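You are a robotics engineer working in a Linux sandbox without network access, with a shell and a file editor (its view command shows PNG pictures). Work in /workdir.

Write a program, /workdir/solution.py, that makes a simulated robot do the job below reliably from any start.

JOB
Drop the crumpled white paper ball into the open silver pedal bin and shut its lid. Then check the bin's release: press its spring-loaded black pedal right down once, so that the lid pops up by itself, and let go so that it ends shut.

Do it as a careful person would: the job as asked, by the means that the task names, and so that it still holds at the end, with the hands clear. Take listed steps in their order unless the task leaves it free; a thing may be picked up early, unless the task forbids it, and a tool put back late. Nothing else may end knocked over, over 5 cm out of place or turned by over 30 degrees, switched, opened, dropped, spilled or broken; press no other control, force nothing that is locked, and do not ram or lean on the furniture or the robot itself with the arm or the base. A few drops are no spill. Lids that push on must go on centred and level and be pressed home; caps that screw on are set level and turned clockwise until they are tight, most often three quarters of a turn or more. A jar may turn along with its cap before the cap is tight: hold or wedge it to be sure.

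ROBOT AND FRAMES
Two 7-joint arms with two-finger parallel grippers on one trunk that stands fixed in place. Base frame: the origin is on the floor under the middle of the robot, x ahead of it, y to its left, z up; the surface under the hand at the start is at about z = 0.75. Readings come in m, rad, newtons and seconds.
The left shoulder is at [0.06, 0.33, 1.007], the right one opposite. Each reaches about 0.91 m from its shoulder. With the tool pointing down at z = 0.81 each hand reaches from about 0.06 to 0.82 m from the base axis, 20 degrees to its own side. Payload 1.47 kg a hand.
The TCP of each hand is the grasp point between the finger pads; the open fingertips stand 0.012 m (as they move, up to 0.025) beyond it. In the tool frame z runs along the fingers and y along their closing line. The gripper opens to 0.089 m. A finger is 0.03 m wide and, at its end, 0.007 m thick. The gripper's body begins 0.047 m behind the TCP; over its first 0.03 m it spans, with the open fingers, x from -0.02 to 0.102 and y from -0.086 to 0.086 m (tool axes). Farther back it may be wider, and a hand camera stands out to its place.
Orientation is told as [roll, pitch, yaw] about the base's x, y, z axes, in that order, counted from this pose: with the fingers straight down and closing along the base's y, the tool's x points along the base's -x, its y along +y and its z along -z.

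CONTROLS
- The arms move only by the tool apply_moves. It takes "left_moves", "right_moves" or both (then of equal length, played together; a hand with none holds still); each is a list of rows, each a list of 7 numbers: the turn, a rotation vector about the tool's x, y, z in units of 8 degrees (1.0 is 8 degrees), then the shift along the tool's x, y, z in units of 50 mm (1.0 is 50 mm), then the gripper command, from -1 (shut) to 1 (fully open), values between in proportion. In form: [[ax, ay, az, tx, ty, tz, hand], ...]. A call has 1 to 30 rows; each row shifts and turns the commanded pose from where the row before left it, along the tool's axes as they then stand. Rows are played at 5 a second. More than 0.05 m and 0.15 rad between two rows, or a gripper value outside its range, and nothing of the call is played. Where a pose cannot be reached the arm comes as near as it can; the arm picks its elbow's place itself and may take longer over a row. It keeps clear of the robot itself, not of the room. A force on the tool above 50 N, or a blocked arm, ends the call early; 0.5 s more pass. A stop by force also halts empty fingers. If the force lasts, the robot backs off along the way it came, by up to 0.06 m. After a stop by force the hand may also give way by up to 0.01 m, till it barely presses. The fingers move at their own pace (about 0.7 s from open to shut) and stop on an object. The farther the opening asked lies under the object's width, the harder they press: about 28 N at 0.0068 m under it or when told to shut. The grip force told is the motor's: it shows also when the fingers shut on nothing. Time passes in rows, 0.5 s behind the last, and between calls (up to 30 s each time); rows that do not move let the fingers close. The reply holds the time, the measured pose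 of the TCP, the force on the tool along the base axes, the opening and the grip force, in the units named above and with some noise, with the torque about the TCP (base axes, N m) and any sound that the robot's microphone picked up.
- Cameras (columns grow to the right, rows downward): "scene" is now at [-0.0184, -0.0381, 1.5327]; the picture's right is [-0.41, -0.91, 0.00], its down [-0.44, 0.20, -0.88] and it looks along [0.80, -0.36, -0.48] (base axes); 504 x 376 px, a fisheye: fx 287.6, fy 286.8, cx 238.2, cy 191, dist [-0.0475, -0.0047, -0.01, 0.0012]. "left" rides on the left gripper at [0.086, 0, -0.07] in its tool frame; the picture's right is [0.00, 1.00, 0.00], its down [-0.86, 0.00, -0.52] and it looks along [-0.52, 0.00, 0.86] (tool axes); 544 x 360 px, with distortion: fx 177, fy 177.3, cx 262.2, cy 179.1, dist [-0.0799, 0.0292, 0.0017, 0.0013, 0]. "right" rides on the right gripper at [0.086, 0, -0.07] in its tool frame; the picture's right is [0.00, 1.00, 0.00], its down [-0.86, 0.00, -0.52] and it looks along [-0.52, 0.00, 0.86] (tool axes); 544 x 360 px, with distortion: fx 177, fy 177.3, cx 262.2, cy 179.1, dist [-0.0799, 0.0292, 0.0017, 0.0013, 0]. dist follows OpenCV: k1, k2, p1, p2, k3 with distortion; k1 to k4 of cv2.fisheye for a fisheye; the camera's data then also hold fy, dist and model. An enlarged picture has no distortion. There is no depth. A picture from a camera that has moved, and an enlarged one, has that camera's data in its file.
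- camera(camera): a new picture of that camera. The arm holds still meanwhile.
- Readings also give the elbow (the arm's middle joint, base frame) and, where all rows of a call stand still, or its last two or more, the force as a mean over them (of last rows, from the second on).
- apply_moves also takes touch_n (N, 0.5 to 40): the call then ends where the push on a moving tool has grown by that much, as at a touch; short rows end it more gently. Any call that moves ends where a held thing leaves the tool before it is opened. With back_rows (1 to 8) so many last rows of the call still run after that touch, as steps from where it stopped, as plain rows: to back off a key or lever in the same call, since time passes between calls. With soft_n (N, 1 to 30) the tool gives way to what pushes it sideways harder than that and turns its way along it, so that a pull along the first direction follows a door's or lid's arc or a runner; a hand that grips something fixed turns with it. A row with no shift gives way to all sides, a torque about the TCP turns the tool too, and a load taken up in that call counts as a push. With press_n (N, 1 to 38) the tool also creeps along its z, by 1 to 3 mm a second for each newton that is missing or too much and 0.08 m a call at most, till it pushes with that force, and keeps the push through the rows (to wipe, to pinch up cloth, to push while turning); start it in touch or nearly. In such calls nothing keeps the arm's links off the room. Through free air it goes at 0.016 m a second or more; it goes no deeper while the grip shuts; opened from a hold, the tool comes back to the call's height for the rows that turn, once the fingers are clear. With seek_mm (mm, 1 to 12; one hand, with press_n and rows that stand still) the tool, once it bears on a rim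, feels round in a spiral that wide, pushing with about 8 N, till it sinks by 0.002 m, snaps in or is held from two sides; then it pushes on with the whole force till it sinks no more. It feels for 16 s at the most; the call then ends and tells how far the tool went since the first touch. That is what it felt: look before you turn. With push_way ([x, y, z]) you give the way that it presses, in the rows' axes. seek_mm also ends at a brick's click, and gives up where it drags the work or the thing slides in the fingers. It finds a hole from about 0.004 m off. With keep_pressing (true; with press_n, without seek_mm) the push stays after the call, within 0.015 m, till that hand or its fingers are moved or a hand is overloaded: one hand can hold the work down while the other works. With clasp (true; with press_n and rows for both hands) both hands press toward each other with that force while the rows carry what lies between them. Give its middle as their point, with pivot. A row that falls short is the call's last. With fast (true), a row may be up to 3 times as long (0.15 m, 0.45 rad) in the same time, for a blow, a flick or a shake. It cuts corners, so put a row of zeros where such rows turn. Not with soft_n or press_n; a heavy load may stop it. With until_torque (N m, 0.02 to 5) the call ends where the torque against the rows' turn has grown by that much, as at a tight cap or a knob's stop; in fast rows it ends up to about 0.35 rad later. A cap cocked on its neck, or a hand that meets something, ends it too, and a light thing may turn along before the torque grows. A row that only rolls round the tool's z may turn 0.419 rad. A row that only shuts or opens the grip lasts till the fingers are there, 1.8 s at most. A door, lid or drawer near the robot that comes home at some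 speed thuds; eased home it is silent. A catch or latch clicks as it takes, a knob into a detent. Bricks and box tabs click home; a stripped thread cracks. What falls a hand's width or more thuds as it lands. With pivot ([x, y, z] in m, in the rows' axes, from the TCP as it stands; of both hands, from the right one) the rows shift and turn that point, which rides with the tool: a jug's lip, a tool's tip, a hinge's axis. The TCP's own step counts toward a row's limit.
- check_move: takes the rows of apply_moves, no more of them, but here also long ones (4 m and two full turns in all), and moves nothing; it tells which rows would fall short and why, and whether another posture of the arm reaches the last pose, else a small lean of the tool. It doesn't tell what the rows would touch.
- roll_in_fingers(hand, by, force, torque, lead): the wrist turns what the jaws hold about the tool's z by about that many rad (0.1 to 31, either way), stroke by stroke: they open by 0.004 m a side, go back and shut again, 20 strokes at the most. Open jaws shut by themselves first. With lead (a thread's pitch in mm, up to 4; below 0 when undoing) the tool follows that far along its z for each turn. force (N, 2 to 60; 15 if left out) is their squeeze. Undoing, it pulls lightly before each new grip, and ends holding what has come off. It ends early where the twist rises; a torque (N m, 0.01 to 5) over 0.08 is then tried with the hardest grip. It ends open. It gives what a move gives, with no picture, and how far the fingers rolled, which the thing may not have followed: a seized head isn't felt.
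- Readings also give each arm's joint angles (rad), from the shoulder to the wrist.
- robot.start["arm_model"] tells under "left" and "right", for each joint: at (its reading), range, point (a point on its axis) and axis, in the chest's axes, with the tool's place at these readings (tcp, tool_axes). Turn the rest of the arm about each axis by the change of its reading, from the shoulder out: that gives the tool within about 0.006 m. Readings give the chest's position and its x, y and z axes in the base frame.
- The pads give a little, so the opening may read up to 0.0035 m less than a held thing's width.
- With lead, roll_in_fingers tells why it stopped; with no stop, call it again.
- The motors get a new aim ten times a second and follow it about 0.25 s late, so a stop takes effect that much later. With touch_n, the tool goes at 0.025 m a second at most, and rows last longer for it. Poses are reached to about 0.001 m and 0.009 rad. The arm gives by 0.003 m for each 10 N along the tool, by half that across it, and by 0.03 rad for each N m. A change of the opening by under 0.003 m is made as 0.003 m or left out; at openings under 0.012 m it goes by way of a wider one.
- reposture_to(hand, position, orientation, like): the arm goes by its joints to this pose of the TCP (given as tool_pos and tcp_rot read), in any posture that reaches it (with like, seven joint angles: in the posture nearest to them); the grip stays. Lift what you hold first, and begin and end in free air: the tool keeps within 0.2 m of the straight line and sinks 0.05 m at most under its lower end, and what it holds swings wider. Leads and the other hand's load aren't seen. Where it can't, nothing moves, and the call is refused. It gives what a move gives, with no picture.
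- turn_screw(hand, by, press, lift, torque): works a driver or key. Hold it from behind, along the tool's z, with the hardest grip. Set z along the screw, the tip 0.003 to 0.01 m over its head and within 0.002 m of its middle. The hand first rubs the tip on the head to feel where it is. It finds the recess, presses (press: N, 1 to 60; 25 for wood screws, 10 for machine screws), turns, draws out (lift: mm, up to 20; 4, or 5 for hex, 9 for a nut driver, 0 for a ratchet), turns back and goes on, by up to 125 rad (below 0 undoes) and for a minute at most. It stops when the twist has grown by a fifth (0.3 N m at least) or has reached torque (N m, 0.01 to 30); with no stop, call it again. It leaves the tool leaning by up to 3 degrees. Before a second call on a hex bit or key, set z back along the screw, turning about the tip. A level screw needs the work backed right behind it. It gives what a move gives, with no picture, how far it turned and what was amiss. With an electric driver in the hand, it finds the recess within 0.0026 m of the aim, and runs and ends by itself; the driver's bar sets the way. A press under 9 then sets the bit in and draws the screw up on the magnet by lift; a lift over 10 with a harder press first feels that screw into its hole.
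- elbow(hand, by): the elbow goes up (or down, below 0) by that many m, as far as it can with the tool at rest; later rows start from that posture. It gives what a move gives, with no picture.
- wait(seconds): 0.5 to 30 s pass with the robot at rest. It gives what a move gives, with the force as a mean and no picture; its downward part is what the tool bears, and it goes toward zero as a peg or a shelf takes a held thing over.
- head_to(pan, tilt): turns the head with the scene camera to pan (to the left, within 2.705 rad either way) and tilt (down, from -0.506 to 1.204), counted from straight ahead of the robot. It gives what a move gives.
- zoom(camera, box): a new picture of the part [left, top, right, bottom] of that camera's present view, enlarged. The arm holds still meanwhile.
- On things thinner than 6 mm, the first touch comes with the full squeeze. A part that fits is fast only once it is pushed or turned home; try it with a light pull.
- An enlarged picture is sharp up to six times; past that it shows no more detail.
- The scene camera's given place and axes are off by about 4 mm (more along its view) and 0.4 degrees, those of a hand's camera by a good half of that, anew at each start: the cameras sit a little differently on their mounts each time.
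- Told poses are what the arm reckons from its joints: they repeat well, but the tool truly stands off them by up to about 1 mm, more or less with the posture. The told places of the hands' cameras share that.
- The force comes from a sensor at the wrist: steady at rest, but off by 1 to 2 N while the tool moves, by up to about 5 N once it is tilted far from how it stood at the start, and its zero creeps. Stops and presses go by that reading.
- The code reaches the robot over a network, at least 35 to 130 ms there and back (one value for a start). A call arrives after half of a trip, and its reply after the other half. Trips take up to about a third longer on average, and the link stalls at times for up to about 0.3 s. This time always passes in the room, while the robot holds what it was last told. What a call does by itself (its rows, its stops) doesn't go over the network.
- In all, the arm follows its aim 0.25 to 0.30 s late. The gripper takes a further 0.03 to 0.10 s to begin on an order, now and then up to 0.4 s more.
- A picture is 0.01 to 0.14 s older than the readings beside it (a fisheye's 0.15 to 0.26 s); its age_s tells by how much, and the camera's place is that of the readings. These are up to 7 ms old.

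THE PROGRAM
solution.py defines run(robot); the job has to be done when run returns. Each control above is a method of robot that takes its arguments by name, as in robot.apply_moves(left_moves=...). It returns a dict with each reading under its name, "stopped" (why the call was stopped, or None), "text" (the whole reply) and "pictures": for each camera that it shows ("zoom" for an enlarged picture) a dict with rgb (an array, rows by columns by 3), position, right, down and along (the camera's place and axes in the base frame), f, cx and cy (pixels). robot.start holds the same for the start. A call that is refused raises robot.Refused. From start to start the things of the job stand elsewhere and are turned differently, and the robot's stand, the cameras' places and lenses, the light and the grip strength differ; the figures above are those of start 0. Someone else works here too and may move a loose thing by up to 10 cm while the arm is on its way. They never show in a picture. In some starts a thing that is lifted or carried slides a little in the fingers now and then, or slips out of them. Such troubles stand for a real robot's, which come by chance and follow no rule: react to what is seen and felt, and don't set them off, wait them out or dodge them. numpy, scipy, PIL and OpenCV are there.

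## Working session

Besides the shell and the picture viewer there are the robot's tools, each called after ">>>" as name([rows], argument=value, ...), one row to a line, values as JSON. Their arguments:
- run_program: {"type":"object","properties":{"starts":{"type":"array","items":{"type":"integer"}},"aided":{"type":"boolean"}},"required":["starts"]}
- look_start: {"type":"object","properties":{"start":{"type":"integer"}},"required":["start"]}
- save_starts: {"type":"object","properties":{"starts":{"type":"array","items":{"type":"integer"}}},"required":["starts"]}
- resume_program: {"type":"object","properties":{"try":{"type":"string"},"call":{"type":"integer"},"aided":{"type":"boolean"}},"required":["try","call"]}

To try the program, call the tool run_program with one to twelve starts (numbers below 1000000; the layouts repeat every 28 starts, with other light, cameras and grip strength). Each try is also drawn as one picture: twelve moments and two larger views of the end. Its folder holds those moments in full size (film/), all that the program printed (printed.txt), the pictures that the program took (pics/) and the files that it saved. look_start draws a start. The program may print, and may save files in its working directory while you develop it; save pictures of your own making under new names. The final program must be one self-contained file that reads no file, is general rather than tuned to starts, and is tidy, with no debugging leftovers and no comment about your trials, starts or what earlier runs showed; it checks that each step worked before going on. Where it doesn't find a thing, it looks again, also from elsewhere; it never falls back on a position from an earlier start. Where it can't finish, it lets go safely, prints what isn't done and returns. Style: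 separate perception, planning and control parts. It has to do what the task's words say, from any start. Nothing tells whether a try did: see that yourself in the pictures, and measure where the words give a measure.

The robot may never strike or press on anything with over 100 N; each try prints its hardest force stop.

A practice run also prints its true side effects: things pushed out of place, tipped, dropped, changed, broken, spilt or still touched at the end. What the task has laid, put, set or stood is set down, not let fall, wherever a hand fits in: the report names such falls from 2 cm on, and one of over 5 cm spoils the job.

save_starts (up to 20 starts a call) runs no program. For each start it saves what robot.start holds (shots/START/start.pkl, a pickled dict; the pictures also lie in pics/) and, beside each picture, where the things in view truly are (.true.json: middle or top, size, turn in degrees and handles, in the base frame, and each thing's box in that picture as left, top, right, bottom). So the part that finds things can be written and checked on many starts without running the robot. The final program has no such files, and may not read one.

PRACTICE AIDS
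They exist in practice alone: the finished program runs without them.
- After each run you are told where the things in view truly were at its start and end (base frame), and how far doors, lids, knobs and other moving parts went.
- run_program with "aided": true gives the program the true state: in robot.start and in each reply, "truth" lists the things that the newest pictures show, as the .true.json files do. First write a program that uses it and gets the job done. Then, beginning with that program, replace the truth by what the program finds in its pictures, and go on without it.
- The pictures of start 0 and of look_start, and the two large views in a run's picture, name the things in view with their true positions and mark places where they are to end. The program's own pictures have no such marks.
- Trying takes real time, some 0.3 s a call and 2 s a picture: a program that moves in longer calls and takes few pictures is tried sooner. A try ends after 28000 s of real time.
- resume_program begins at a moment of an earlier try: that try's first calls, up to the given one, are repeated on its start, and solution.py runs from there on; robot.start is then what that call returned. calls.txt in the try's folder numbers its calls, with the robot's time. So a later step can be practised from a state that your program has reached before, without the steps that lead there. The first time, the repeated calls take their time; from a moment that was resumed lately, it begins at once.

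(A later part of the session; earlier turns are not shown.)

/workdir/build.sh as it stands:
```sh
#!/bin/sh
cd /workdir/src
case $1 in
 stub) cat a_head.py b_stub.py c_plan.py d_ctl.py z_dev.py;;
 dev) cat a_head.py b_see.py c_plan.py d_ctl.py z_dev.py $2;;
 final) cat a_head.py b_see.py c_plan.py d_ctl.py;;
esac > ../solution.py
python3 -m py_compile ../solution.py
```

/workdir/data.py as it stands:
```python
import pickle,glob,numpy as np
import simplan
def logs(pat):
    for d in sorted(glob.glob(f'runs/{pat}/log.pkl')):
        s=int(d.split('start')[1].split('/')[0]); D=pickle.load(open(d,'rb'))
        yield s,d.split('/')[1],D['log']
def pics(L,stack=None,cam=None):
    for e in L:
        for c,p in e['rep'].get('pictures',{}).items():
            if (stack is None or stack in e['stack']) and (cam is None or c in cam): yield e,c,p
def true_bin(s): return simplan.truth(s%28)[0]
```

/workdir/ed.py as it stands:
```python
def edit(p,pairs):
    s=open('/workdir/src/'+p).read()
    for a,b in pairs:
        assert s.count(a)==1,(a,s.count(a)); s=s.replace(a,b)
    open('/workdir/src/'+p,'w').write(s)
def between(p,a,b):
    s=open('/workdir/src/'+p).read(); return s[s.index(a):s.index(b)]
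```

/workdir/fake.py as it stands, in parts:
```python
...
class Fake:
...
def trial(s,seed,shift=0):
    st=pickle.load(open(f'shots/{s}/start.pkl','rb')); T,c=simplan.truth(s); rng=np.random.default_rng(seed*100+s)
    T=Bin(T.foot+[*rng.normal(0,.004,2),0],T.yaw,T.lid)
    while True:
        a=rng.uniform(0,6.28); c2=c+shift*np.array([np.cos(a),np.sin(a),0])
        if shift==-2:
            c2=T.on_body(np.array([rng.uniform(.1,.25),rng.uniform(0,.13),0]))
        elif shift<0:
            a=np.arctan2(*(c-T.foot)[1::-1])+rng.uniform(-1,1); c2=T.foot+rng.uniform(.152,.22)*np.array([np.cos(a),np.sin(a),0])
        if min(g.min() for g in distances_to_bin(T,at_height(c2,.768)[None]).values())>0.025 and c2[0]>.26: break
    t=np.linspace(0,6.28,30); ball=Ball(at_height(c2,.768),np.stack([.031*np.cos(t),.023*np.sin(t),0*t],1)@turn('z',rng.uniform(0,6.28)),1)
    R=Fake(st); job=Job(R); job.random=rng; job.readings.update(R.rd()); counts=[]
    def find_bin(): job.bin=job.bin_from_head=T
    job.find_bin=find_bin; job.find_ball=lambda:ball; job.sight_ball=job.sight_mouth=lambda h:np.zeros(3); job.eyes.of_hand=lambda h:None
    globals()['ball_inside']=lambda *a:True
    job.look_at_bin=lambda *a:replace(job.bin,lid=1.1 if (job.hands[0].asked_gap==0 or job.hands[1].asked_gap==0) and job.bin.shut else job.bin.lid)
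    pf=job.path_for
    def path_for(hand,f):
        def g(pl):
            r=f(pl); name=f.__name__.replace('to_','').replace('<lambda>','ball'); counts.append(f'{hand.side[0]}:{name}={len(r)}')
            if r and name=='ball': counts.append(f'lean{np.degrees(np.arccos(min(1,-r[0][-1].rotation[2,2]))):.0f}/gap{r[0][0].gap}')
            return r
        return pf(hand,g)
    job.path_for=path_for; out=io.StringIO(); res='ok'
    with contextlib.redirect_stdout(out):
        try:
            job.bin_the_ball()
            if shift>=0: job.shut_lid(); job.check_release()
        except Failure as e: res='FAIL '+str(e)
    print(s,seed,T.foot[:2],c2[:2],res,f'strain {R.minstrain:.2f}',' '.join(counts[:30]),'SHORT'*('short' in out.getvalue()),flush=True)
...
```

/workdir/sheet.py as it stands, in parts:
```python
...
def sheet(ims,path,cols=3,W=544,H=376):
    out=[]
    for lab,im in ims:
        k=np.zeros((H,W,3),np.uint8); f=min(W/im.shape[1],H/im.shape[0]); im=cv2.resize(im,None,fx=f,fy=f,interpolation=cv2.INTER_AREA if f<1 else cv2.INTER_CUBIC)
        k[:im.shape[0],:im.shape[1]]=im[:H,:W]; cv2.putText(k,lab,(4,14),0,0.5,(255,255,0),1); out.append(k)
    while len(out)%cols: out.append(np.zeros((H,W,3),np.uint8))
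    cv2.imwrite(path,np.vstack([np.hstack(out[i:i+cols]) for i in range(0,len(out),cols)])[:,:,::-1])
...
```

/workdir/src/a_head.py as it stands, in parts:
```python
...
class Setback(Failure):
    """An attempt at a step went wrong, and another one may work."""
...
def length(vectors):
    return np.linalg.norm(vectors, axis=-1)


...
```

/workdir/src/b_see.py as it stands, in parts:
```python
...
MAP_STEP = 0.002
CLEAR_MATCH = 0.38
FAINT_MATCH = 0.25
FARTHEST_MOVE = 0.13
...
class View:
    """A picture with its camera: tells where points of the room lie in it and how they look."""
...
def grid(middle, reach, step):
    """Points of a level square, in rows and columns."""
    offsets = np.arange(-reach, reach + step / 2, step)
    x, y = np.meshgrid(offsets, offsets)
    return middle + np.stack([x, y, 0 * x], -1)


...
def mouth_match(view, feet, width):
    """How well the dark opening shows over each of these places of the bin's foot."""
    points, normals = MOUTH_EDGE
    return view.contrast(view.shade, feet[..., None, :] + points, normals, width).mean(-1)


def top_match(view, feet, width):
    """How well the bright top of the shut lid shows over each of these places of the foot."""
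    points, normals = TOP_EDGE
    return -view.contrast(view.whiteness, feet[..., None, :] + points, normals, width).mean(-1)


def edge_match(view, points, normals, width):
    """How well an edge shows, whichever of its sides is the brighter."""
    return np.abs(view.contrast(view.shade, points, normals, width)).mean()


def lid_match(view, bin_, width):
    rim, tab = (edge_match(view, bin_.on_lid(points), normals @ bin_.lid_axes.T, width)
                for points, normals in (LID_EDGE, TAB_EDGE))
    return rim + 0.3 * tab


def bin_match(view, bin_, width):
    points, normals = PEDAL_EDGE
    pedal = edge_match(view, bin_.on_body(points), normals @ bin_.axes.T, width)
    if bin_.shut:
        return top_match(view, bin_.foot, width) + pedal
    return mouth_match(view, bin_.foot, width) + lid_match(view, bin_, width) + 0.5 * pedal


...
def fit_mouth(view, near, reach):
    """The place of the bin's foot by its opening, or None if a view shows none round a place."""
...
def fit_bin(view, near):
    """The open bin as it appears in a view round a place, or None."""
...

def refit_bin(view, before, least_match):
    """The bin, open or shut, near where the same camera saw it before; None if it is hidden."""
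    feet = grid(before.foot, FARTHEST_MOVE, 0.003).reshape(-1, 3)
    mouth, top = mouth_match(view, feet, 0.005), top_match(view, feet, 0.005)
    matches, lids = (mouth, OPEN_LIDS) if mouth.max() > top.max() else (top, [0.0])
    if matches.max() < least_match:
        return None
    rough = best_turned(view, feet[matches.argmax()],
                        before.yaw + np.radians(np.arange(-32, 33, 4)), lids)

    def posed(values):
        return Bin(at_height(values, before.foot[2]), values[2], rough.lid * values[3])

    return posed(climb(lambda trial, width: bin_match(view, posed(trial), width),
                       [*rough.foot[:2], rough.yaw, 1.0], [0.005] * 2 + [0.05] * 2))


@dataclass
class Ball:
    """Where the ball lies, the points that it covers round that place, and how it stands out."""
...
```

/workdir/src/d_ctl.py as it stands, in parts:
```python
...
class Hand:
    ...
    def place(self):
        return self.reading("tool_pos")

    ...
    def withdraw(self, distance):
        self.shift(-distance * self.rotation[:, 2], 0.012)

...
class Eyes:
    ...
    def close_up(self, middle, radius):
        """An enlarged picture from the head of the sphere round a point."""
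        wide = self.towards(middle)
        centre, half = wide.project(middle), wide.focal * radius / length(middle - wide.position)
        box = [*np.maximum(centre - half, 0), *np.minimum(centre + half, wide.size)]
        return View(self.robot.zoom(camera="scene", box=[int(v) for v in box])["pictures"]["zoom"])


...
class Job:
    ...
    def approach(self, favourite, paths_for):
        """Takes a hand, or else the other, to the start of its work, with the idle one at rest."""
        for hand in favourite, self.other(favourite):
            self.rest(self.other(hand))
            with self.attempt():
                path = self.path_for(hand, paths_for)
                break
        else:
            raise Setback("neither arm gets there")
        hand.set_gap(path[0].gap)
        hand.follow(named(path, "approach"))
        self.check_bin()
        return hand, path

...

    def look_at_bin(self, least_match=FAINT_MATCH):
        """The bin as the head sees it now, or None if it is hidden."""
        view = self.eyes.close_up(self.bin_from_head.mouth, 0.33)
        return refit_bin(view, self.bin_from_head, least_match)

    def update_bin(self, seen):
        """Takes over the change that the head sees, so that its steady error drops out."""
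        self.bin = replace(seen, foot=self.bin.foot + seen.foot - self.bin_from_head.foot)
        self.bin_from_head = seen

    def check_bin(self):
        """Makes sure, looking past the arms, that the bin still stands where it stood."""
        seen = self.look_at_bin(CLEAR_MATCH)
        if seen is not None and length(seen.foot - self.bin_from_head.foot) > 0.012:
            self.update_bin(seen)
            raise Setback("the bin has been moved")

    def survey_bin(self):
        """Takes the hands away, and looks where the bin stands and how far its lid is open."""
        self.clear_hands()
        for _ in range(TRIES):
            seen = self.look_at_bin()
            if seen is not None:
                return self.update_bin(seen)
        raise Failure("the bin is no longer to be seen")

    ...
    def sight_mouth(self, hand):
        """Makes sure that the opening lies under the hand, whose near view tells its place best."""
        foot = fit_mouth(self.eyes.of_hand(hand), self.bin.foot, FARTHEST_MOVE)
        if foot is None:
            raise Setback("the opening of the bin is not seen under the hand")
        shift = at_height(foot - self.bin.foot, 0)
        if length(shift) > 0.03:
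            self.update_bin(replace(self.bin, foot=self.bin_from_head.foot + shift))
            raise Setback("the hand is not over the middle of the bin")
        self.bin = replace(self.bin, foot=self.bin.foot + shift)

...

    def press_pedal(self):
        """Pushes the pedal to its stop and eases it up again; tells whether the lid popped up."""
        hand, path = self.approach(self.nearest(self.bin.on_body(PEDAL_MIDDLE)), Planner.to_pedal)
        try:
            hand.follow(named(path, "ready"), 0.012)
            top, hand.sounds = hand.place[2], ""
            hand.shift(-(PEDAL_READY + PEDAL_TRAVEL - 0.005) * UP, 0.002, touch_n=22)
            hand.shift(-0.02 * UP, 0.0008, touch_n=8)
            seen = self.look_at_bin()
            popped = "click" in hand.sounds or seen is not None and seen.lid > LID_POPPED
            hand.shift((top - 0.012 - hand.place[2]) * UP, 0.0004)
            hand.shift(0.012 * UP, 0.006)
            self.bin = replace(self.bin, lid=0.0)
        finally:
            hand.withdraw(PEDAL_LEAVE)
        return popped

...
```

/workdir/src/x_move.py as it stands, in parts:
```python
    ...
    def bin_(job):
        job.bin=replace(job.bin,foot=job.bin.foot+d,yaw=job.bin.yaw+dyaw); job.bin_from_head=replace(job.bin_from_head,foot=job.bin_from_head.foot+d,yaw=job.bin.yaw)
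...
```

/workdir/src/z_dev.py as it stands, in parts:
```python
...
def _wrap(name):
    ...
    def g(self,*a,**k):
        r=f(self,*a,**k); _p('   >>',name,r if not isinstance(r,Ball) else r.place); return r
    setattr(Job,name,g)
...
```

View /workdir/v/a.png

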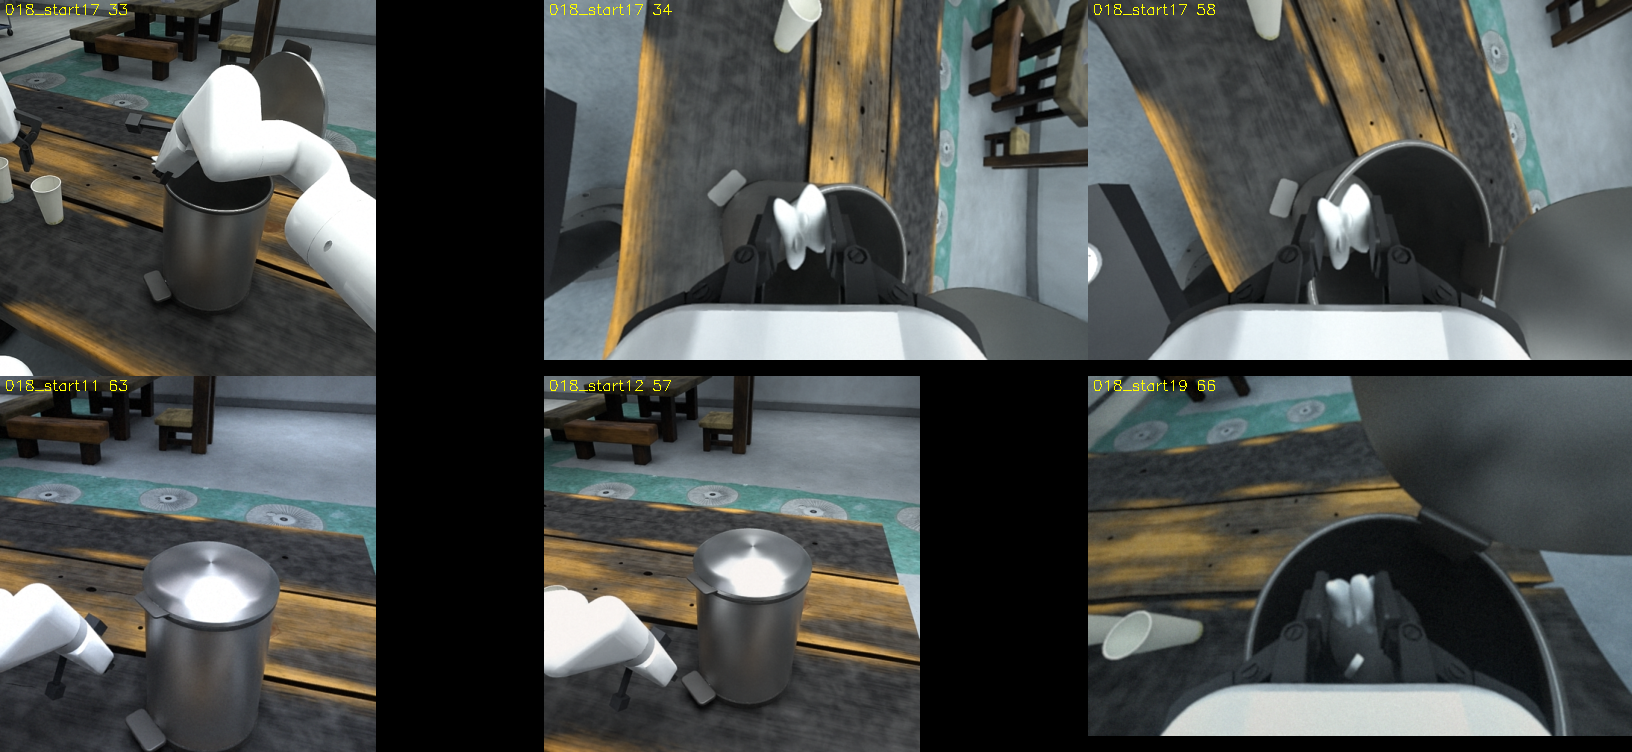

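```bash
cd /workdir && python3 - <<'EOF'
from ed import *
edit('b_see.py',[("def refit_bin(view, before, least_match):","def refit_bin(view, before):"),("matches.max() < least_match","matches.max() < FAINT_MATCH"),
('''def edge_match(''','''def rim_match(view, bin_, width):
    return (top_match if bin_.shut else mouth_match)(view, bin_.foot, width)


def edge_match('''),
('''    if bin_.shut:
        return top_match(view, bin_.foot, width) + pedal
    return mouth_match(view, bin_.foot, width) + lid_match(view, bin_, width) + 0.5 * pedal
''','''    details = pedal if bin_.shut else lid_match(view, bin_, width) + 0.5 * pedal
    return rim_match(view, bin_, width) + details
'''),
('''@dataclass
class Ball''','''def clearly_moved(view, before, now):
    """Whether a view, in which an arm may hide part of the bin, speaks for its new place."""
    return (length(now.foot - before.foot) > 0.012
            and rim_match(view, now, 0.005) > rim_match(view, before, 0.005) + 0.15)


@dataclass
class Ball''')])
edit('d_ctl.py',[(between('d_ctl.py','    def look_at_bin','    def update_bin'),'''    def look_at_bin(self):
        """A close view from the head, and the bin as it stands in it; None if it is hidden."""
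        view = self.eyes.close_up(self.bin_from_head.mouth, 0.33)
        return view, refit_bin(view, self.bin_from_head)

'''),
('''        seen = self.look_at_bin(CLEAR_MATCH)
        if seen is not None and length(seen.foot - self.bin_from_head.foot) > 0.012:
''','''        view, seen = self.look_at_bin()
        if seen is not None and clearly_moved(view, self.bin_from_head, seen):
'''),
('''            seen = self.look_at_bin()
            if seen is not None:''','''            _, seen = self.look_at_bin()
            if seen is not None:'''),
('''            seen = self.look_at_bin()
            popped''','''            _, seen = self.look_at_bin()
            popped'''),
('''        if foot is None:
            raise Setback("the opening''','''        if foot is None:
            hand.withdraw(0.08)
            raise Setback("the opening''')])
edit('z_dev.py',[("r if not isinstance(r,Ball) else r.place","r.place if isinstance(r,Ball) else r[1] if isinstance(r,tuple) else r")])
s=open('fake.py').read()
s=s.replace("job.look_at_bin=lambda *a:replace(job.bin,lid=1.1 if (job.hands[0].asked_gap==0 or job.hands[1].asked_gap==0) and job.bin.shut else job.bin.lid)","job.look_at_bin=lambda *a:(None,replace(job.bin,lid=1.1 if (job.hands[0].asked_gap==0 or job.hands[1].asked_gap==0) and job.bin.shut else job.bin.lid))")
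open('fake.py','w').write(s)
EOF
cat > p10.py <<'EOF'
import data,time,sys
exec(open('see.py').read())
rng=np.random.default_rng(0); gains=[]; same=[]; hm=[]
for s,name,L in data.logs(sys.argv[1]):
    Z=list(data.pics(L,None,['zoom'])); T=data.true_bin(s)
    B=fit_bin(View(Z[0][2]),T.foot)
    for e,c,z in Z:
        if 'check_bin' not in e['stack']: continue
        V=View(z); B0=replace(B,lid=0.0) if 'press_pedal' in e['stack'] else B
        feet=grid(B.foot,FARTHEST_MOVE,0.003).reshape(-1,3); far=length(feet-B.foot)>0.012
        same.append(max(mouth_match(V,feet[far],.005).max(),top_match(V,feet[far],.005).max())-rim_match(V,B0,.005))
        for r in (0.015,0.03,0.06,0.1):
            a=rng.uniform(0,6.28); G=replace(B0,foot=B.foot+r*np.array([np.cos(a),np.sin(a),0])); gains.append((r,rim_match(V,B0,.005)-rim_match(V,G,.005)))
    for e,c,p in data.pics(L,'sight_mouth'):
        V=View(p,True); f=fit_mouth(V,T.foot,FARTHEST_MOVE); hm.append(mouth_match(V,f,.004) if f is not None else 0)
print('unmoved gain max',np.sort(same)[-5:],len(same)); g=np.array(gains)
for r in (0.015,0.03,0.06,0.1): print(r,np.sort(g[g[:,0]==r,1])[:5])
print('hand mouth',np.sort(hm))
EOF
python3 p10.py '01[67]*'
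```

```text
unmoved gain max [-0.08  -0.074  0.006  0.015  0.041] 135
0.015 [0.054 0.081 0.116 0.15  0.186]
0.03 [0.193 0.205 0.209 0.232 0.236]
0.06 [0.132 0.171 0.2   0.244 0.291]
0.1 [0.07  0.224 0.235 0.24  0.268]
hand mouth [0.431 0.432 0.436 0.441 0.443 0.443 0.446 0.448 0.449 0.45  0.455 0.463 0.466 0.475 0.478 0.488 0.547 0.556 0.585 0.617]
```

```bash
cd /workdir && sed -i 's/^CLEAR_MATCH = 0.38/CLEAR_MATCH = 0.33/; s/before, 0.005) + 0.15)/before, 0.005) + 0.12)/' src/b_see.py && ./build.sh dev x_move.py
```

```text
(no output)
```

>>> run_program(starts=[11,12,17,19,3,4,6,9,14,15,18,20], aided=true)

```text
start 11: the program ran to its end; ended at 174 s after 90 calls; force stops 0; side effects: none; picture: runs/019_start11/film.png
truly, at the start (base frame, m): paper ball middle [0.426, -0.195, 0.763], turned 39.0 degrees; pedal bin lid middle [0.713, 0.005, 1.224], turned to 94.0 degrees (shut 0.0, open 94.0); pedal middle [0.485, 0.196, 0.789], turned to -0.0 degrees (shut 0.0, open 6.0)
truly, at the end (base frame, m): paper ball middle [0.551, 0.056, 0.791], turned -90.0 degrees; pedal bin lid middle [0.599, 0.101, 1.113], turned to -0.0 degrees (shut 0.0, open 94.0); pedal middle [0.485, 0.196, 0.789], turned to -0.0 degrees (shut 0.0, open 6.0)
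truly, parts that move: pedal bin lid turns from 0 (shut) to 94 (open) degrees: 94 at the start, -0 to 94 on the way, -0 at the end; pedal turns from 0 (shut) to 6 (open) degrees: -0 at the start, -0 to 6.3 on the way, -0 at the end
SCENARIO bin-pedal [0.0672 0.0668 0.    ] -0.23
Done: dropping the ball into the bin.
Done: shutting the lid.
Setback: the bin has been moved.
Done: checking the pedal.

start 12: the program ran to its end; ended at 165 s after 88 calls; force stops 0; side effects: none; picture: runs/019_start12/film.png
truly, at the start (base frame, m): paper ball middle [0.647, -0.146, 0.763], turned -54.0 degrees; pedal bin lid middle [0.713, 0.005, 1.224], turned to 94.0 degrees (shut 0.0, open 94.0); pedal middle [0.485, 0.196, 0.789], turned to -0.0 degrees (shut 0.0, open 6.0)
truly, at the end (base frame, m): paper ball middle [0.586, 0.142, 0.787], turned -91.0 degrees; pedal bin lid middle [0.599, 0.101, 1.113], turned to -0.0 degrees (shut 0.0, open 94.0); pedal middle [0.485, 0.196, 0.789], turned to -0.0 degrees (shut 0.0, open 6.0)
truly, parts that move: pedal bin lid turns from 0 (shut) to 94 (open) degrees: 94 at the start, -0 to 94 on the way, -0 at the end; pedal turns from 0 (shut) to 6 (open) degrees: -0 at the start, -0 to 6.4 on the way, -0 at the end
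SCENARIO bin-pedal [-0.0264  0.0446  0.    ] 0.02
Done: dropping the ball into the bin.
Done: shutting the lid.
Setback: the bin has been moved.
Done: checking the pedal.

start 17: the program ran to its end; ended at 151 s after 84 calls; force stops 0; side effects: none; picture: runs/019_start17/film.png
truly, at the start (base frame, m): paper ball middle [0.536, -0.055, 0.763], turned 142.0 degrees; pedal bin lid middle [0.713, 0.105, 1.224], turned to 94.0 degrees (shut 0.0, open 94.0); pedal middle [0.485, 0.296, 0.789], turned to -0.0 degrees (shut 0.0, open 6.0)
truly, at the end (base frame, m): paper ball middle [0.604, 0.222, 0.791], turned -66.0 degrees; pedal bin lid middle [0.599, 0.201, 1.113], turned to -0.0 degrees (shut 0.0, open 94.0); pedal middle [0.485, 0.296, 0.789], turned to -0.0 degrees (shut 0.0, open 6.0)
truly, parts that move: pedal bin lid turns from 0 (shut) to 94 (open) degrees: 94 at the start, -0 to 94 on the way, -0 at the end; pedal turns from 0 (shut) to 6 (open) degrees: -0 at the start, -0 to 6.4 on the way, -0 at the end
SCENARIO bin-carry [-0.0793  0.0545  0.    ] 0.01
Setback: the bin has been moved.
Done: dropping the ball into the bin.
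Done: shutting the lid.
Done: checking the pedal.

start 19: the program ran to its end; ended at 210 s after 122 calls; force stops 0; side effects: none; picture: runs/019_start19/film.png
truly, at the start (base frame, m): paper ball middle [0.294, -0.049, 0.763], turned -115.0 degrees; pedal bin lid middle [0.663, -0.045, 1.224], turned to 94.0 degrees (shut 0.0, open 94.0); pedal middle [0.435, 0.146, 0.789], turned to -0.0 degrees (shut 0.0, open 6.0)
truly, at the end (base frame, m): paper ball middle [0.636, 0.076, 0.787], turned -60.0 degrees; pedal bin lid middle [0.56, 0.053, 1.113], turned to -0.0 degrees (shut 0.0, open 94.0); pedal middle [0.438, 0.139, 0.789], turned to -0.0 degrees (shut 0.0, open 6.0)
truly, parts that move: pedal bin lid turns from 0 (shut) to 94 (open) degrees: 94 at the start, -0 to 94 on the way, -0 at the end; pedal turns from 0 (shut) to 6 (open) degrees: -0 at the start, -0 to 6.4 on the way, -0 at the end
SCENARIO bin-carry [ 0.0953 -0.0092  0.    ] -0.09
Setback: the bin has been moved.
Setback: no clear path was found for the right arm.
Setback: no clear path was found for the right arm.
Setback: no clear path was found for the right arm.
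Setback: no clear path was found for the right arm.
Setback: no clear path was found for the right arm.
Setback: no clear path was found for the right arm.
Done: dropping the ball into the bin.
Done: shutting the lid.
Done: checking the pedal.

start 3: the program ran to its end; ended at 172 s after 95 calls; force stops 0; side effects: none; picture: runs/019_start3/film.png
truly, at the start (base frame, m): paper ball middle [0.284, -0.179, 0.763], turned -105.0 degrees; pedal bin lid middle [0.663, -0.145, 1.224], turned to 94.0 degrees (shut 0.0, open 94.0); pedal middle [0.435, 0.046, 0.789], turned to -0.0 degrees (shut 0.0, open 6.0)
truly, at the end (base frame, m): paper ball middle [0.583, -0.055, 0.795], turned -133.0 degrees; pedal bin lid middle [0.567, -0.078, 1.113], turned to -0.0 degrees (shut 0.0, open 94.0); pedal middle [0.448, 0.01, 0.789], turned to -0.0 degrees (shut 0.0, open 6.0)
truly, parts that move: pedal bin lid turns from 0 (shut) to 94 (open) degrees: 94 at the start, -0 to 94 on the way, -0 at the end; pedal turns from 0 (shut) to 6 (open) degrees: -0 at the start, -0 to 6.4 on the way, -0 at the end
SCENARIO bin-pedal [ 0.0388 -0.0692  0.    ] -0.23
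Setback: the ball is not seen in the bin.
Done: dropping the ball into the bin.
Done: shutting the lid.
Setback: the bin has been moved.
Done: checking the pedal.

start 4: the program ran to its end; ended at 154 s after 89 calls; force stops 0; side effects: none; picture: runs/019_start4/film.png
truly, at the start (base frame, m): paper ball middle [0.522, -0.283, 0.763], turned -102.0 degrees; pedal bin lid middle [0.663, -0.145, 1.224], turned to 94.0 degrees (shut 0.0, open 94.0); pedal middle [0.435, 0.046, 0.789], turned to -0.0 degrees (shut 0.0, open 6.0)
truly, at the end (base frame, m): paper ball middle [0.506, -0.123, 0.787], turned -61.0 degrees; pedal bin lid middle [0.549, -0.049, 1.113], turned to -0.0 degrees (shut 0.0, open 94.0); pedal middle [0.435, 0.046, 0.789], turned to -0.0 degrees (shut 0.0, open 6.0)
truly, parts that move: pedal bin lid turns from 0 (shut) to 94 (open) degrees: 94 at the start, -0 to 94 on the way, -0 at the end; pedal turns from 0 (shut) to 6 (open) degrees: -0 at the start, -0 to 6.4 on the way, -0 at the end
SCENARIO bin-carry [ 0.0195 -0.0492  0.    ] -0.1
Setback: the bin has been moved.
Done: dropping the ball into the bin.
Done: shutting the lid.
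Done: checking the pedal.

start 6: the program ran to its end; ended at 154 s after 84 calls; force stops 0; side effects: none; picture: runs/019_start6/film.png
truly, at the start (base frame, m): paper ball middle [0.687, -0.157, 0.763], turned -13.0 degrees; pedal bin lid middle [0.763, 0.055, 1.224], turned to 94.0 degrees (shut 0.0, open 94.0); pedal middle [0.535, 0.246, 0.789], turned to -0.0 degrees (shut 0.0, open 6.0)
truly, at the end (base frame, m): paper ball middle [0.568, 0.169, 0.795], turned -171.0 degrees; pedal bin lid middle [0.649, 0.151, 1.113], turned to -0.0 degrees (shut 0.0, open 94.0); pedal middle [0.535, 0.246, 0.789], turned to -0.0 degrees (shut 0.0, open 6.0)
truly, parts that move: pedal bin lid turns from 0 (shut) to 94 (open) degrees: 94 at the start, -0 to 94 on the way, -0 at the end; pedal turns from 0 (shut) to 6 (open) degrees: -0 at the start, -0 to 6.3 on the way, -0 at the end
SCENARIO bin-pick [-0.0218  0.0919  0.    ] -0.24
Setback: the bin has been moved.
Done: dropping the ball into the bin.
Done: shutting the lid.
Done: checking the pedal.

start 9: the program ran to its end; ended at 153 s after 84 calls; force stops 0; side effects: none; picture: runs/019_start9/film.png
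truly, at the start (base frame, m): paper ball middle [0.484, -0.387, 0.763], turned 0.0 degrees; pedal bin lid middle [0.613, -0.145, 1.224], turned to 94.0 degrees (shut 0.0, open 94.0); pedal middle [0.385, 0.046, 0.789], turned to -0.0 degrees (shut 0.0, open 6.0)
truly, at the end (base frame, m): paper ball middle [0.496, -0.041, 0.787], turned -122.0 degrees; pedal bin lid middle [0.499, -0.049, 1.113], turned to -0.0 degrees (shut 0.0, open 94.0); pedal middle [0.385, 0.046, 0.789], turned to -0.0 degrees (shut 0.0, open 6.0)
truly, parts that move: pedal bin lid turns from 0 (shut) to 94 (open) degrees: 94 at the start, -0 to 94 on the way, -0 at the end; pedal turns from 0 (shut) to 6 (open) degrees: -0 at the start, -0 to 6.4 on the way, -0 at the end
SCENARIO bin-pick [-0.0593 -0.0698  0.    ] -0.14
Setback: the bin has been moved.
Done: dropping the ball into the bin.
Done: shutting the lid.
Done: checking the pedal.

start 14: the program ran to its end; ended at 340 s after 150 calls; force stops 0; side effects: none; picture: runs/019_start14/film.png
truly, at the start (base frame, m): paper ball middle [0.389, -0.258, 0.763], turned 33.0 degrees; pedal bin lid middle [0.763, -0.245, 1.224], turned to 94.0 degrees (shut 0.0, open 94.0); pedal middle [0.535, -0.054, 0.789], turned to -0.0 degrees (shut 0.0, open 6.0)
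truly, at the end (base frame, m): paper ball middle [0.656, -0.068, 0.787], turned 89.0 degrees; pedal bin lid middle [0.649, -0.149, 1.113], turned to -0.0 degrees (shut 0.0, open 94.0); pedal middle [0.535, -0.054, 0.789], turned to -0.0 degrees (shut 0.0, open 6.0)
truly, parts that move: pedal bin lid turns from 0 (shut) to 94 (open) degrees: 94 at the start, -0 to 94 on the way, -0 at the end; pedal turns from 0 (shut) to 6 (open) degrees: -0 at the start, -0 to 6.3 on the way, -0 at the end
SCENARIO ball [-0.0498  0.0803  0.    ] 0.08
Done: dropping the ball into the bin.
Done: shutting the lid.
Done: checking the pedal.

start 15: the program ran to its end; ended at 153 s after 84 calls; force stops 0; side effects: none; picture: runs/019_start15/film.png
truly, at the start (base frame, m): paper ball middle [0.66, -0.122, 0.763], turned -78.0 degrees; pedal bin lid middle [0.713, 0.005, 1.224], turned to 94.0 degrees (shut 0.0, open 94.0); pedal middle [0.485, 0.196, 0.789], turned to -0.0 degrees (shut 0.0, open 6.0)
truly, at the end (base frame, m): pedal bin lid middle [0.599, 0.101, 1.113], turned to -0.0 degrees (shut 0.0, open 94.0); pedal middle [0.485, 0.196, 0.789], turned to -0.0 degrees (shut 0.0, open 6.0)
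truly, parts that move: pedal bin lid turns from 0 (shut) to 94 (open) degrees: 94 at the start, -0 to 94 on the way, -0 at the end; pedal turns from 0 (shut) to 6 (open) degrees: -0 at the start, -0 to 6.3 on the way, -0 at the end
SCENARIO bin-carry [ 0.055  -0.0246  0.    ] -0.15
Setback: the bin has been moved.
Done: dropping the ball into the bin.
Done: shutting the lid.
Done: checking the pedal.

start 18: the program ran to its end; ended at 144 s after 84 calls; force stops 0; side effects: none; picture: runs/019_start18/film.png
truly, at the start (base frame, m): paper ball middle [0.493, -0.479, 0.763], turned -117.0 degrees; pedal bin lid middle [0.613, -0.195, 1.224], turned to 94.0 degrees (shut 0.0, open 94.0); pedal middle [0.385, -0.004, 0.789], turned to -0.0 degrees (shut 0.0, open 6.0)
truly, at the end (base frame, m): paper ball middle [0.437, -0.052, 0.786], turned -73.0 degrees; pedal bin lid middle [0.499, -0.099, 1.113], turned to -0.0 degrees (shut 0.0, open 94.0); pedal middle [0.385, -0.003, 0.789], turned to -0.0 degrees (shut 0.0, open 6.0)
truly, parts that move: pedal bin lid turns from 0 (shut) to 94 (open) degrees: 94 at the start, -0 to 94 on the way, -0 at the end; pedal turns from 0 (shut) to 6 (open) degrees: -0 at the start, -0 to 6.4 on the way, -0 at the end
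SCENARIO bin-carry [-0.0056 -0.0998  0.    ] -0.17
Setback: the bin has been moved.
Done: dropping the ball into the bin.
Done: shutting the lid.
Done: checking the pedal.

start 20: the program ran to its end; ended at 175 s after 93 calls; force stops 0; side effects: none; picture: runs/019_start20/film.png
truly, at the start (base frame, m): paper ball middle [0.611, -0.223, 0.763], turned -99.0 degrees; pedal bin lid middle [0.763, -0.045, 1.224], turned to 94.0 degrees (shut 0.0, open 94.0); pedal middle [0.535, 0.146, 0.789], turned to -0.0 degrees (shut 0.0, open 6.0)
truly, at the end (base frame, m): paper ball middle [0.657, 0.055, 0.787], turned -14.0 degrees; pedal bin lid middle [0.677, 0.027, 1.113], turned to -0.0 degrees (shut 0.0, open 94.0); pedal middle [0.549, 0.103, 0.789], turned to -0.0 degrees (shut 0.0, open 6.0)
truly, parts that move: pedal bin lid turns from 0 (shut) to 94 (open) degrees: 94 at the start, -0 to 94 on the way, -0 at the end; pedal turns from 0 (shut) to 6 (open) degrees: -0 at the start, -0 to 6.4 on the way, -0 at the end
SCENARIO bin-pedal [ 0.054  -0.0733  0.    ] 0.25
Done: dropping the ball into the bin.
Done: shutting the lid.
Setback: the bin has been moved.
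Done: checking the pedal.
```

```bash
cd /workdir && grep -v 'towards\|close_up\|look_at_bin' runs/019_start14/trace.txt | sed -E "s/q \[[^]]*\]//; s/, ' lid'.*//" | head -60 | cut -c1-170; python3 - <<'EOF'
import data,sheet
ims=[]
s,name,L=next(data.logs('019_start3'))
for e,c,p in data.pics(L,'bin_the_ball',['right','left']):
    if e['n']>30: ims.append((f"3: {e['n']} {e['stack'][-2]}",p['rgb']))
sheet.sheet(ims[:6],'v/a.png')
EOF
```

```text
11 camera right find_ball/lookouts/of_hand  {'ball': [0.389, -0.258, 0.763]
   >> find_ball [ 0.3855 -0.2599  0.768 ]
12 check every row is in reach
13 16.4 rest/follow/go l 7 [0.2797, 0.4807, 1.2292] F [0.2, -0.3, 0.1] gap 0.0887   {'ball': [0.389, -0.258, 0.763]
14 check every row is in reach
15 22.9 approach/follow/go r 16 [0.3351, -0.18, 0.863] F [-0.1, 0.1, 0.4] gap 0.0887   {'ball': [0.389, -0.258, 0.763]
20 camera right g/sight_ball/of_hand  {'ball': [0.389, -0.258, 0.763]
   >> sight_ball [ 0.0513 -0.0803  0.    ]
21 check every row is in reach
22 32.6 approach/follow/go r 20 [0.3878, -0.2596, 0.863] F [-0.3, -0.1, 0.1] gap 0.0887   {'ball': [0.389, -0.258, 0.763]
25 camera right g/sight_ball/of_hand  {'ball': [0.389, -0.258, 0.763]
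   >> sight_ball [ 0.0019  0.0043 -0.    ]
26 34.7 pick/follow/go r 3 [0.3891, -0.2554, 0.8189] F [0.0, 0.2, 0.4] gap 0.0887   {'ball': [0.389, -0.258, 0.763]
27 camera right g/sight_ball/of_hand  {'ball': [0.389, -0.258, 0.763]
   >> sight_ball [-0.0014 -0.0005 -0.    ]
28 37.4 pick/follow/go r 10 [0.3896, -0.2554, 0.7741] F [-0.2, 0.2, 0.4] gap 0.0887   {'ball': [0.389, -0.258, 0.763]
29 39.1 new/pick/set_gap r 1 [0.3892, -0.2552, 0.7745] F [-0.8, -0.5, 3.6] gap 0.0375   {'ball': [0.388, -0.258, 0.763]
30 40.9 pick/withdraw/shift r 6 [0.3891, -0.2556, 0.8347] F [0.1, 0.4, 0.0] gap 0.0372   {'ball': [0.388, -0.259, 0.823]
33 check every row is in reach
34 48.7 drop/follow/go r 23 [0.6489, -0.1464, 1.162] F [1.2, 0.3, 1.7] gap 0.0372   {'ball': [0.653, -0.146, 1.151]
37 camera right g/sight_mouth/of_hand  {'ball': [0.652, -0.146, 1.151]
   >> sight_mouth None
38 50.9 bin_the_ball/drop/set_gap r 1 [0.6487, -0.1467, 1.1624] F [1.5, 0.0, 1.9] gap 0.0885  {'heard': 'thud'} {'ball': [0.656, -0.068, 0.787]
39 wait  bin_the_ball/drop/pause  {'ball': [0.656, -0.068, 0.787]
40 camera right bin_the_ball/drop/of_hand  {'ball': [0.656, -0.068, 0.787]
41 check every row is in reach
42 56.2 lead_lid_down/approach/set_gap r 1 [0.6487, -0.1467, 1.1624] F [1.0, -0.1, 2.0] gap 0.0485   {'ball': [0.656, -0.068, 0.787]
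43 59.4 approach/follow/go r 12 [0.678, -0.3195, 1.3917] F [3.6, 1.0, 3.8] gap 0.0485   {'ball': [0.656, -0.068, 0.787]
46 64.1 lead_lid_down/follow/go r 17 [0.7421, -0.267, 1.3738] F [3.1, 0.9, 4.6] gap 0.0485   {'ball': [0.656, -0.068, 0.787]
47 70.7 lead_lid_down/follow/go r 30 [0.5385, -0.0624, 1.1764] F [1.9, -0.2, 2.1] gap 0.0488   {'ball': [0.656, -0.068, 0.787]
48 71.7 lead_lid_down/follow/go r 2 [0.5332, -0.0567, 1.152] F [1.0, -0.1, 2.0] gap 0.0488   {'ball': [0.656, -0.068, 0.787]
49 74.5 shut_lid/lead_lid_down/go r 11 [0.5339, -0.055, 1.1091] F [1.6, -0.4, 2.7] gap 0.0485  {'heard': 'thud'} {'ball': [0.656, -0.068, 0.787]
50 76.3 lead_lid_down/withdraw/shift r 6 [0.4792, -0.0269, 1.1411] F [2.2, 0.0, 2.5] gap 0.0485   {'ball': [0.656, -0.068, 0.787]
51 check every row is in reach
52 85.7 rest/follow/go r 18 [0.2776, -0.4786, 1.2305] F [0.0, 0.3, 0.2] gap 0.0485   {'ball': [0.656, -0.068, 0.787]
53 86.9 clear_hands/rest/set_gap r 1 [0.2776, -0.479, 1.2301] F [-0.1, -0.5, 0.2] gap 0.0885   {'ball': [0.656, -0.068, 0.787]
56 check every row is in reach
57 92.0 press_pedal/approach/set_gap r 1 [0.2776, -0.4789, 1.2301] F [-0.4, -0.3, 0.1] gap 0.0   {'ball': [0.656, -0.068, 0.787]
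58 96.2 approach/follow/go r 17 [0.4637, -0.1312, 0.8944] F [0.7, -0.1, 1.1] gap 0.0   {'ball': [0.656, -0.068, 0.787]
63 100.3 press_pedal/follow/go r 5 [0.4928, -0.1375, 0.8439] F [0.7, -0.3, 1.4] gap 0.0   {'ball': [0.656, -0.068, 0.787]
64 105.7 check_release/press_pedal/shift r 24 [0.493, -0.1374, 0.7974] F [0.6, -0.3, 1.3] gap 0.0   {'ball': [0.656, -0.068, 0.787]
65 111.5 check_release/press_pedal/shift r 26 [0.4928, -0.1377, 0.7786] F [-0.1, -0.7, 4.0] gap 0.0   {'ball': [0.656, -0.068, 0.787]
68 118.6 check_release/press_pedal/shift r 30 [0.4932, -0.138, 0.7874] F [0.8, -0.1, 1.0] gap 0.0   {'ball': [0.656, -0.068, 0.787]
69 125.2 check_release/press_pedal/shift r 30 [0.4951, -0.138, 0.7977] F [1.0, -0.3, 1.2] gap 0.0   {'ball': [0.656, -0.068, 0.787]
70 131.7 check_release/press_pedal/shift r 30 [0.4959, -0.1384, 0.809] F [0.9, -0.3, 0.9] gap 0.0   {'ball': [0.656, -0.068, 0.787]
71 138.3 check_release/press_pedal/shift r 30 [0.4967, -0.1381, 0.8195] F [0.7, -0.6, 0.6] gap 0.0   {'ball': [0.656, -0.068, 0.787]
72 141.7 check_release/press_pedal/shift r 14 [0.4967, -0.1382, 0.8246] F [0.7, -0.5, 0.8] gap 0.0   {'ball': [0.656, -0.068, 0.787]
73 142.9 check_release/press_pedal/shift r 3 [0.4968, -0.1385, 0.8371] F [1.0, -0.2, 0.4] gap 0.0   {'ball': [0.656, -0.068, 0.787]
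74 144.5 press_pedal/withdraw/shift r 5 [0.469, -0.1315, 0.8897] F [0.8, -0.3, 1.0] gap 0.0   {'ball': [0.656, -0.068, 0.787]
75 check every row is in reach
76 151.1 rest/follow/go r 19 [0.2796, -0.4819, 1.2284] F [0.3, -0.2, 0.3] gap 0.0   {'ball': [0.656, -0.068, 0.787]
77 152.4 clear_hands/rest/set_gap r 1 [0.2795, -0.4814, 1.2284] F [-0.1, 0.0, -0.1] gap 0.0887   {'ball': [0.656, -0.068, 0.787]
80 check every row is in reach
81 157.6 press_pedal/approach/set_gap r 1 [0.2795, -0.4814, 1.2284] F [-0.2, -0.4, -0.2] gap 0.0   {'ball': [0.656, -0.068, 0.787]
82 161.6 approach/follow/go r 17 [0.4515, -0.1351, 0.8893] F [1.3, -0.3, 1.6] gap 0.0   {'ball': [0.656, -0.068, 0.787]
87 165.7 press_pedal/follow/go r 5 [0.4891, -0.1371, 0.8439] F [1.1, -0.1, 1.8] gap 0.0   {'ball': [0.656, -0.068, 0.787]
88 171.1 check_release/press_pedal/shift r 24 [0.4893, -0.137, 0.7991] F [1.1, -0.1, 1.3] gap 0.0   {'ball': [0.656, -0.068, 0.787]
89 176.9 check_release/press_pedal/shift r 26 [0.4881, -0.1371, 0.7791] F [1.1, -0.3, 1.8] gap 0.0   {'ball': [0.656, -0.068, 0.787]
92 183.9 check_release/press_pedal/shift r 30 [0.4866, -0.1371, 0.7895] F [1.0, -0.1, 1.5] gap 0.0   {'ball': [0.656, -0.068, 0.787]
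93 190.4 check_release/press_pedal/shift r 30 [0.4866, -0.1372, 0.8] F [1.1, 0.2, 1.5] gap 0.0   {'ball': [0.656, -0.068, 0.787]
```

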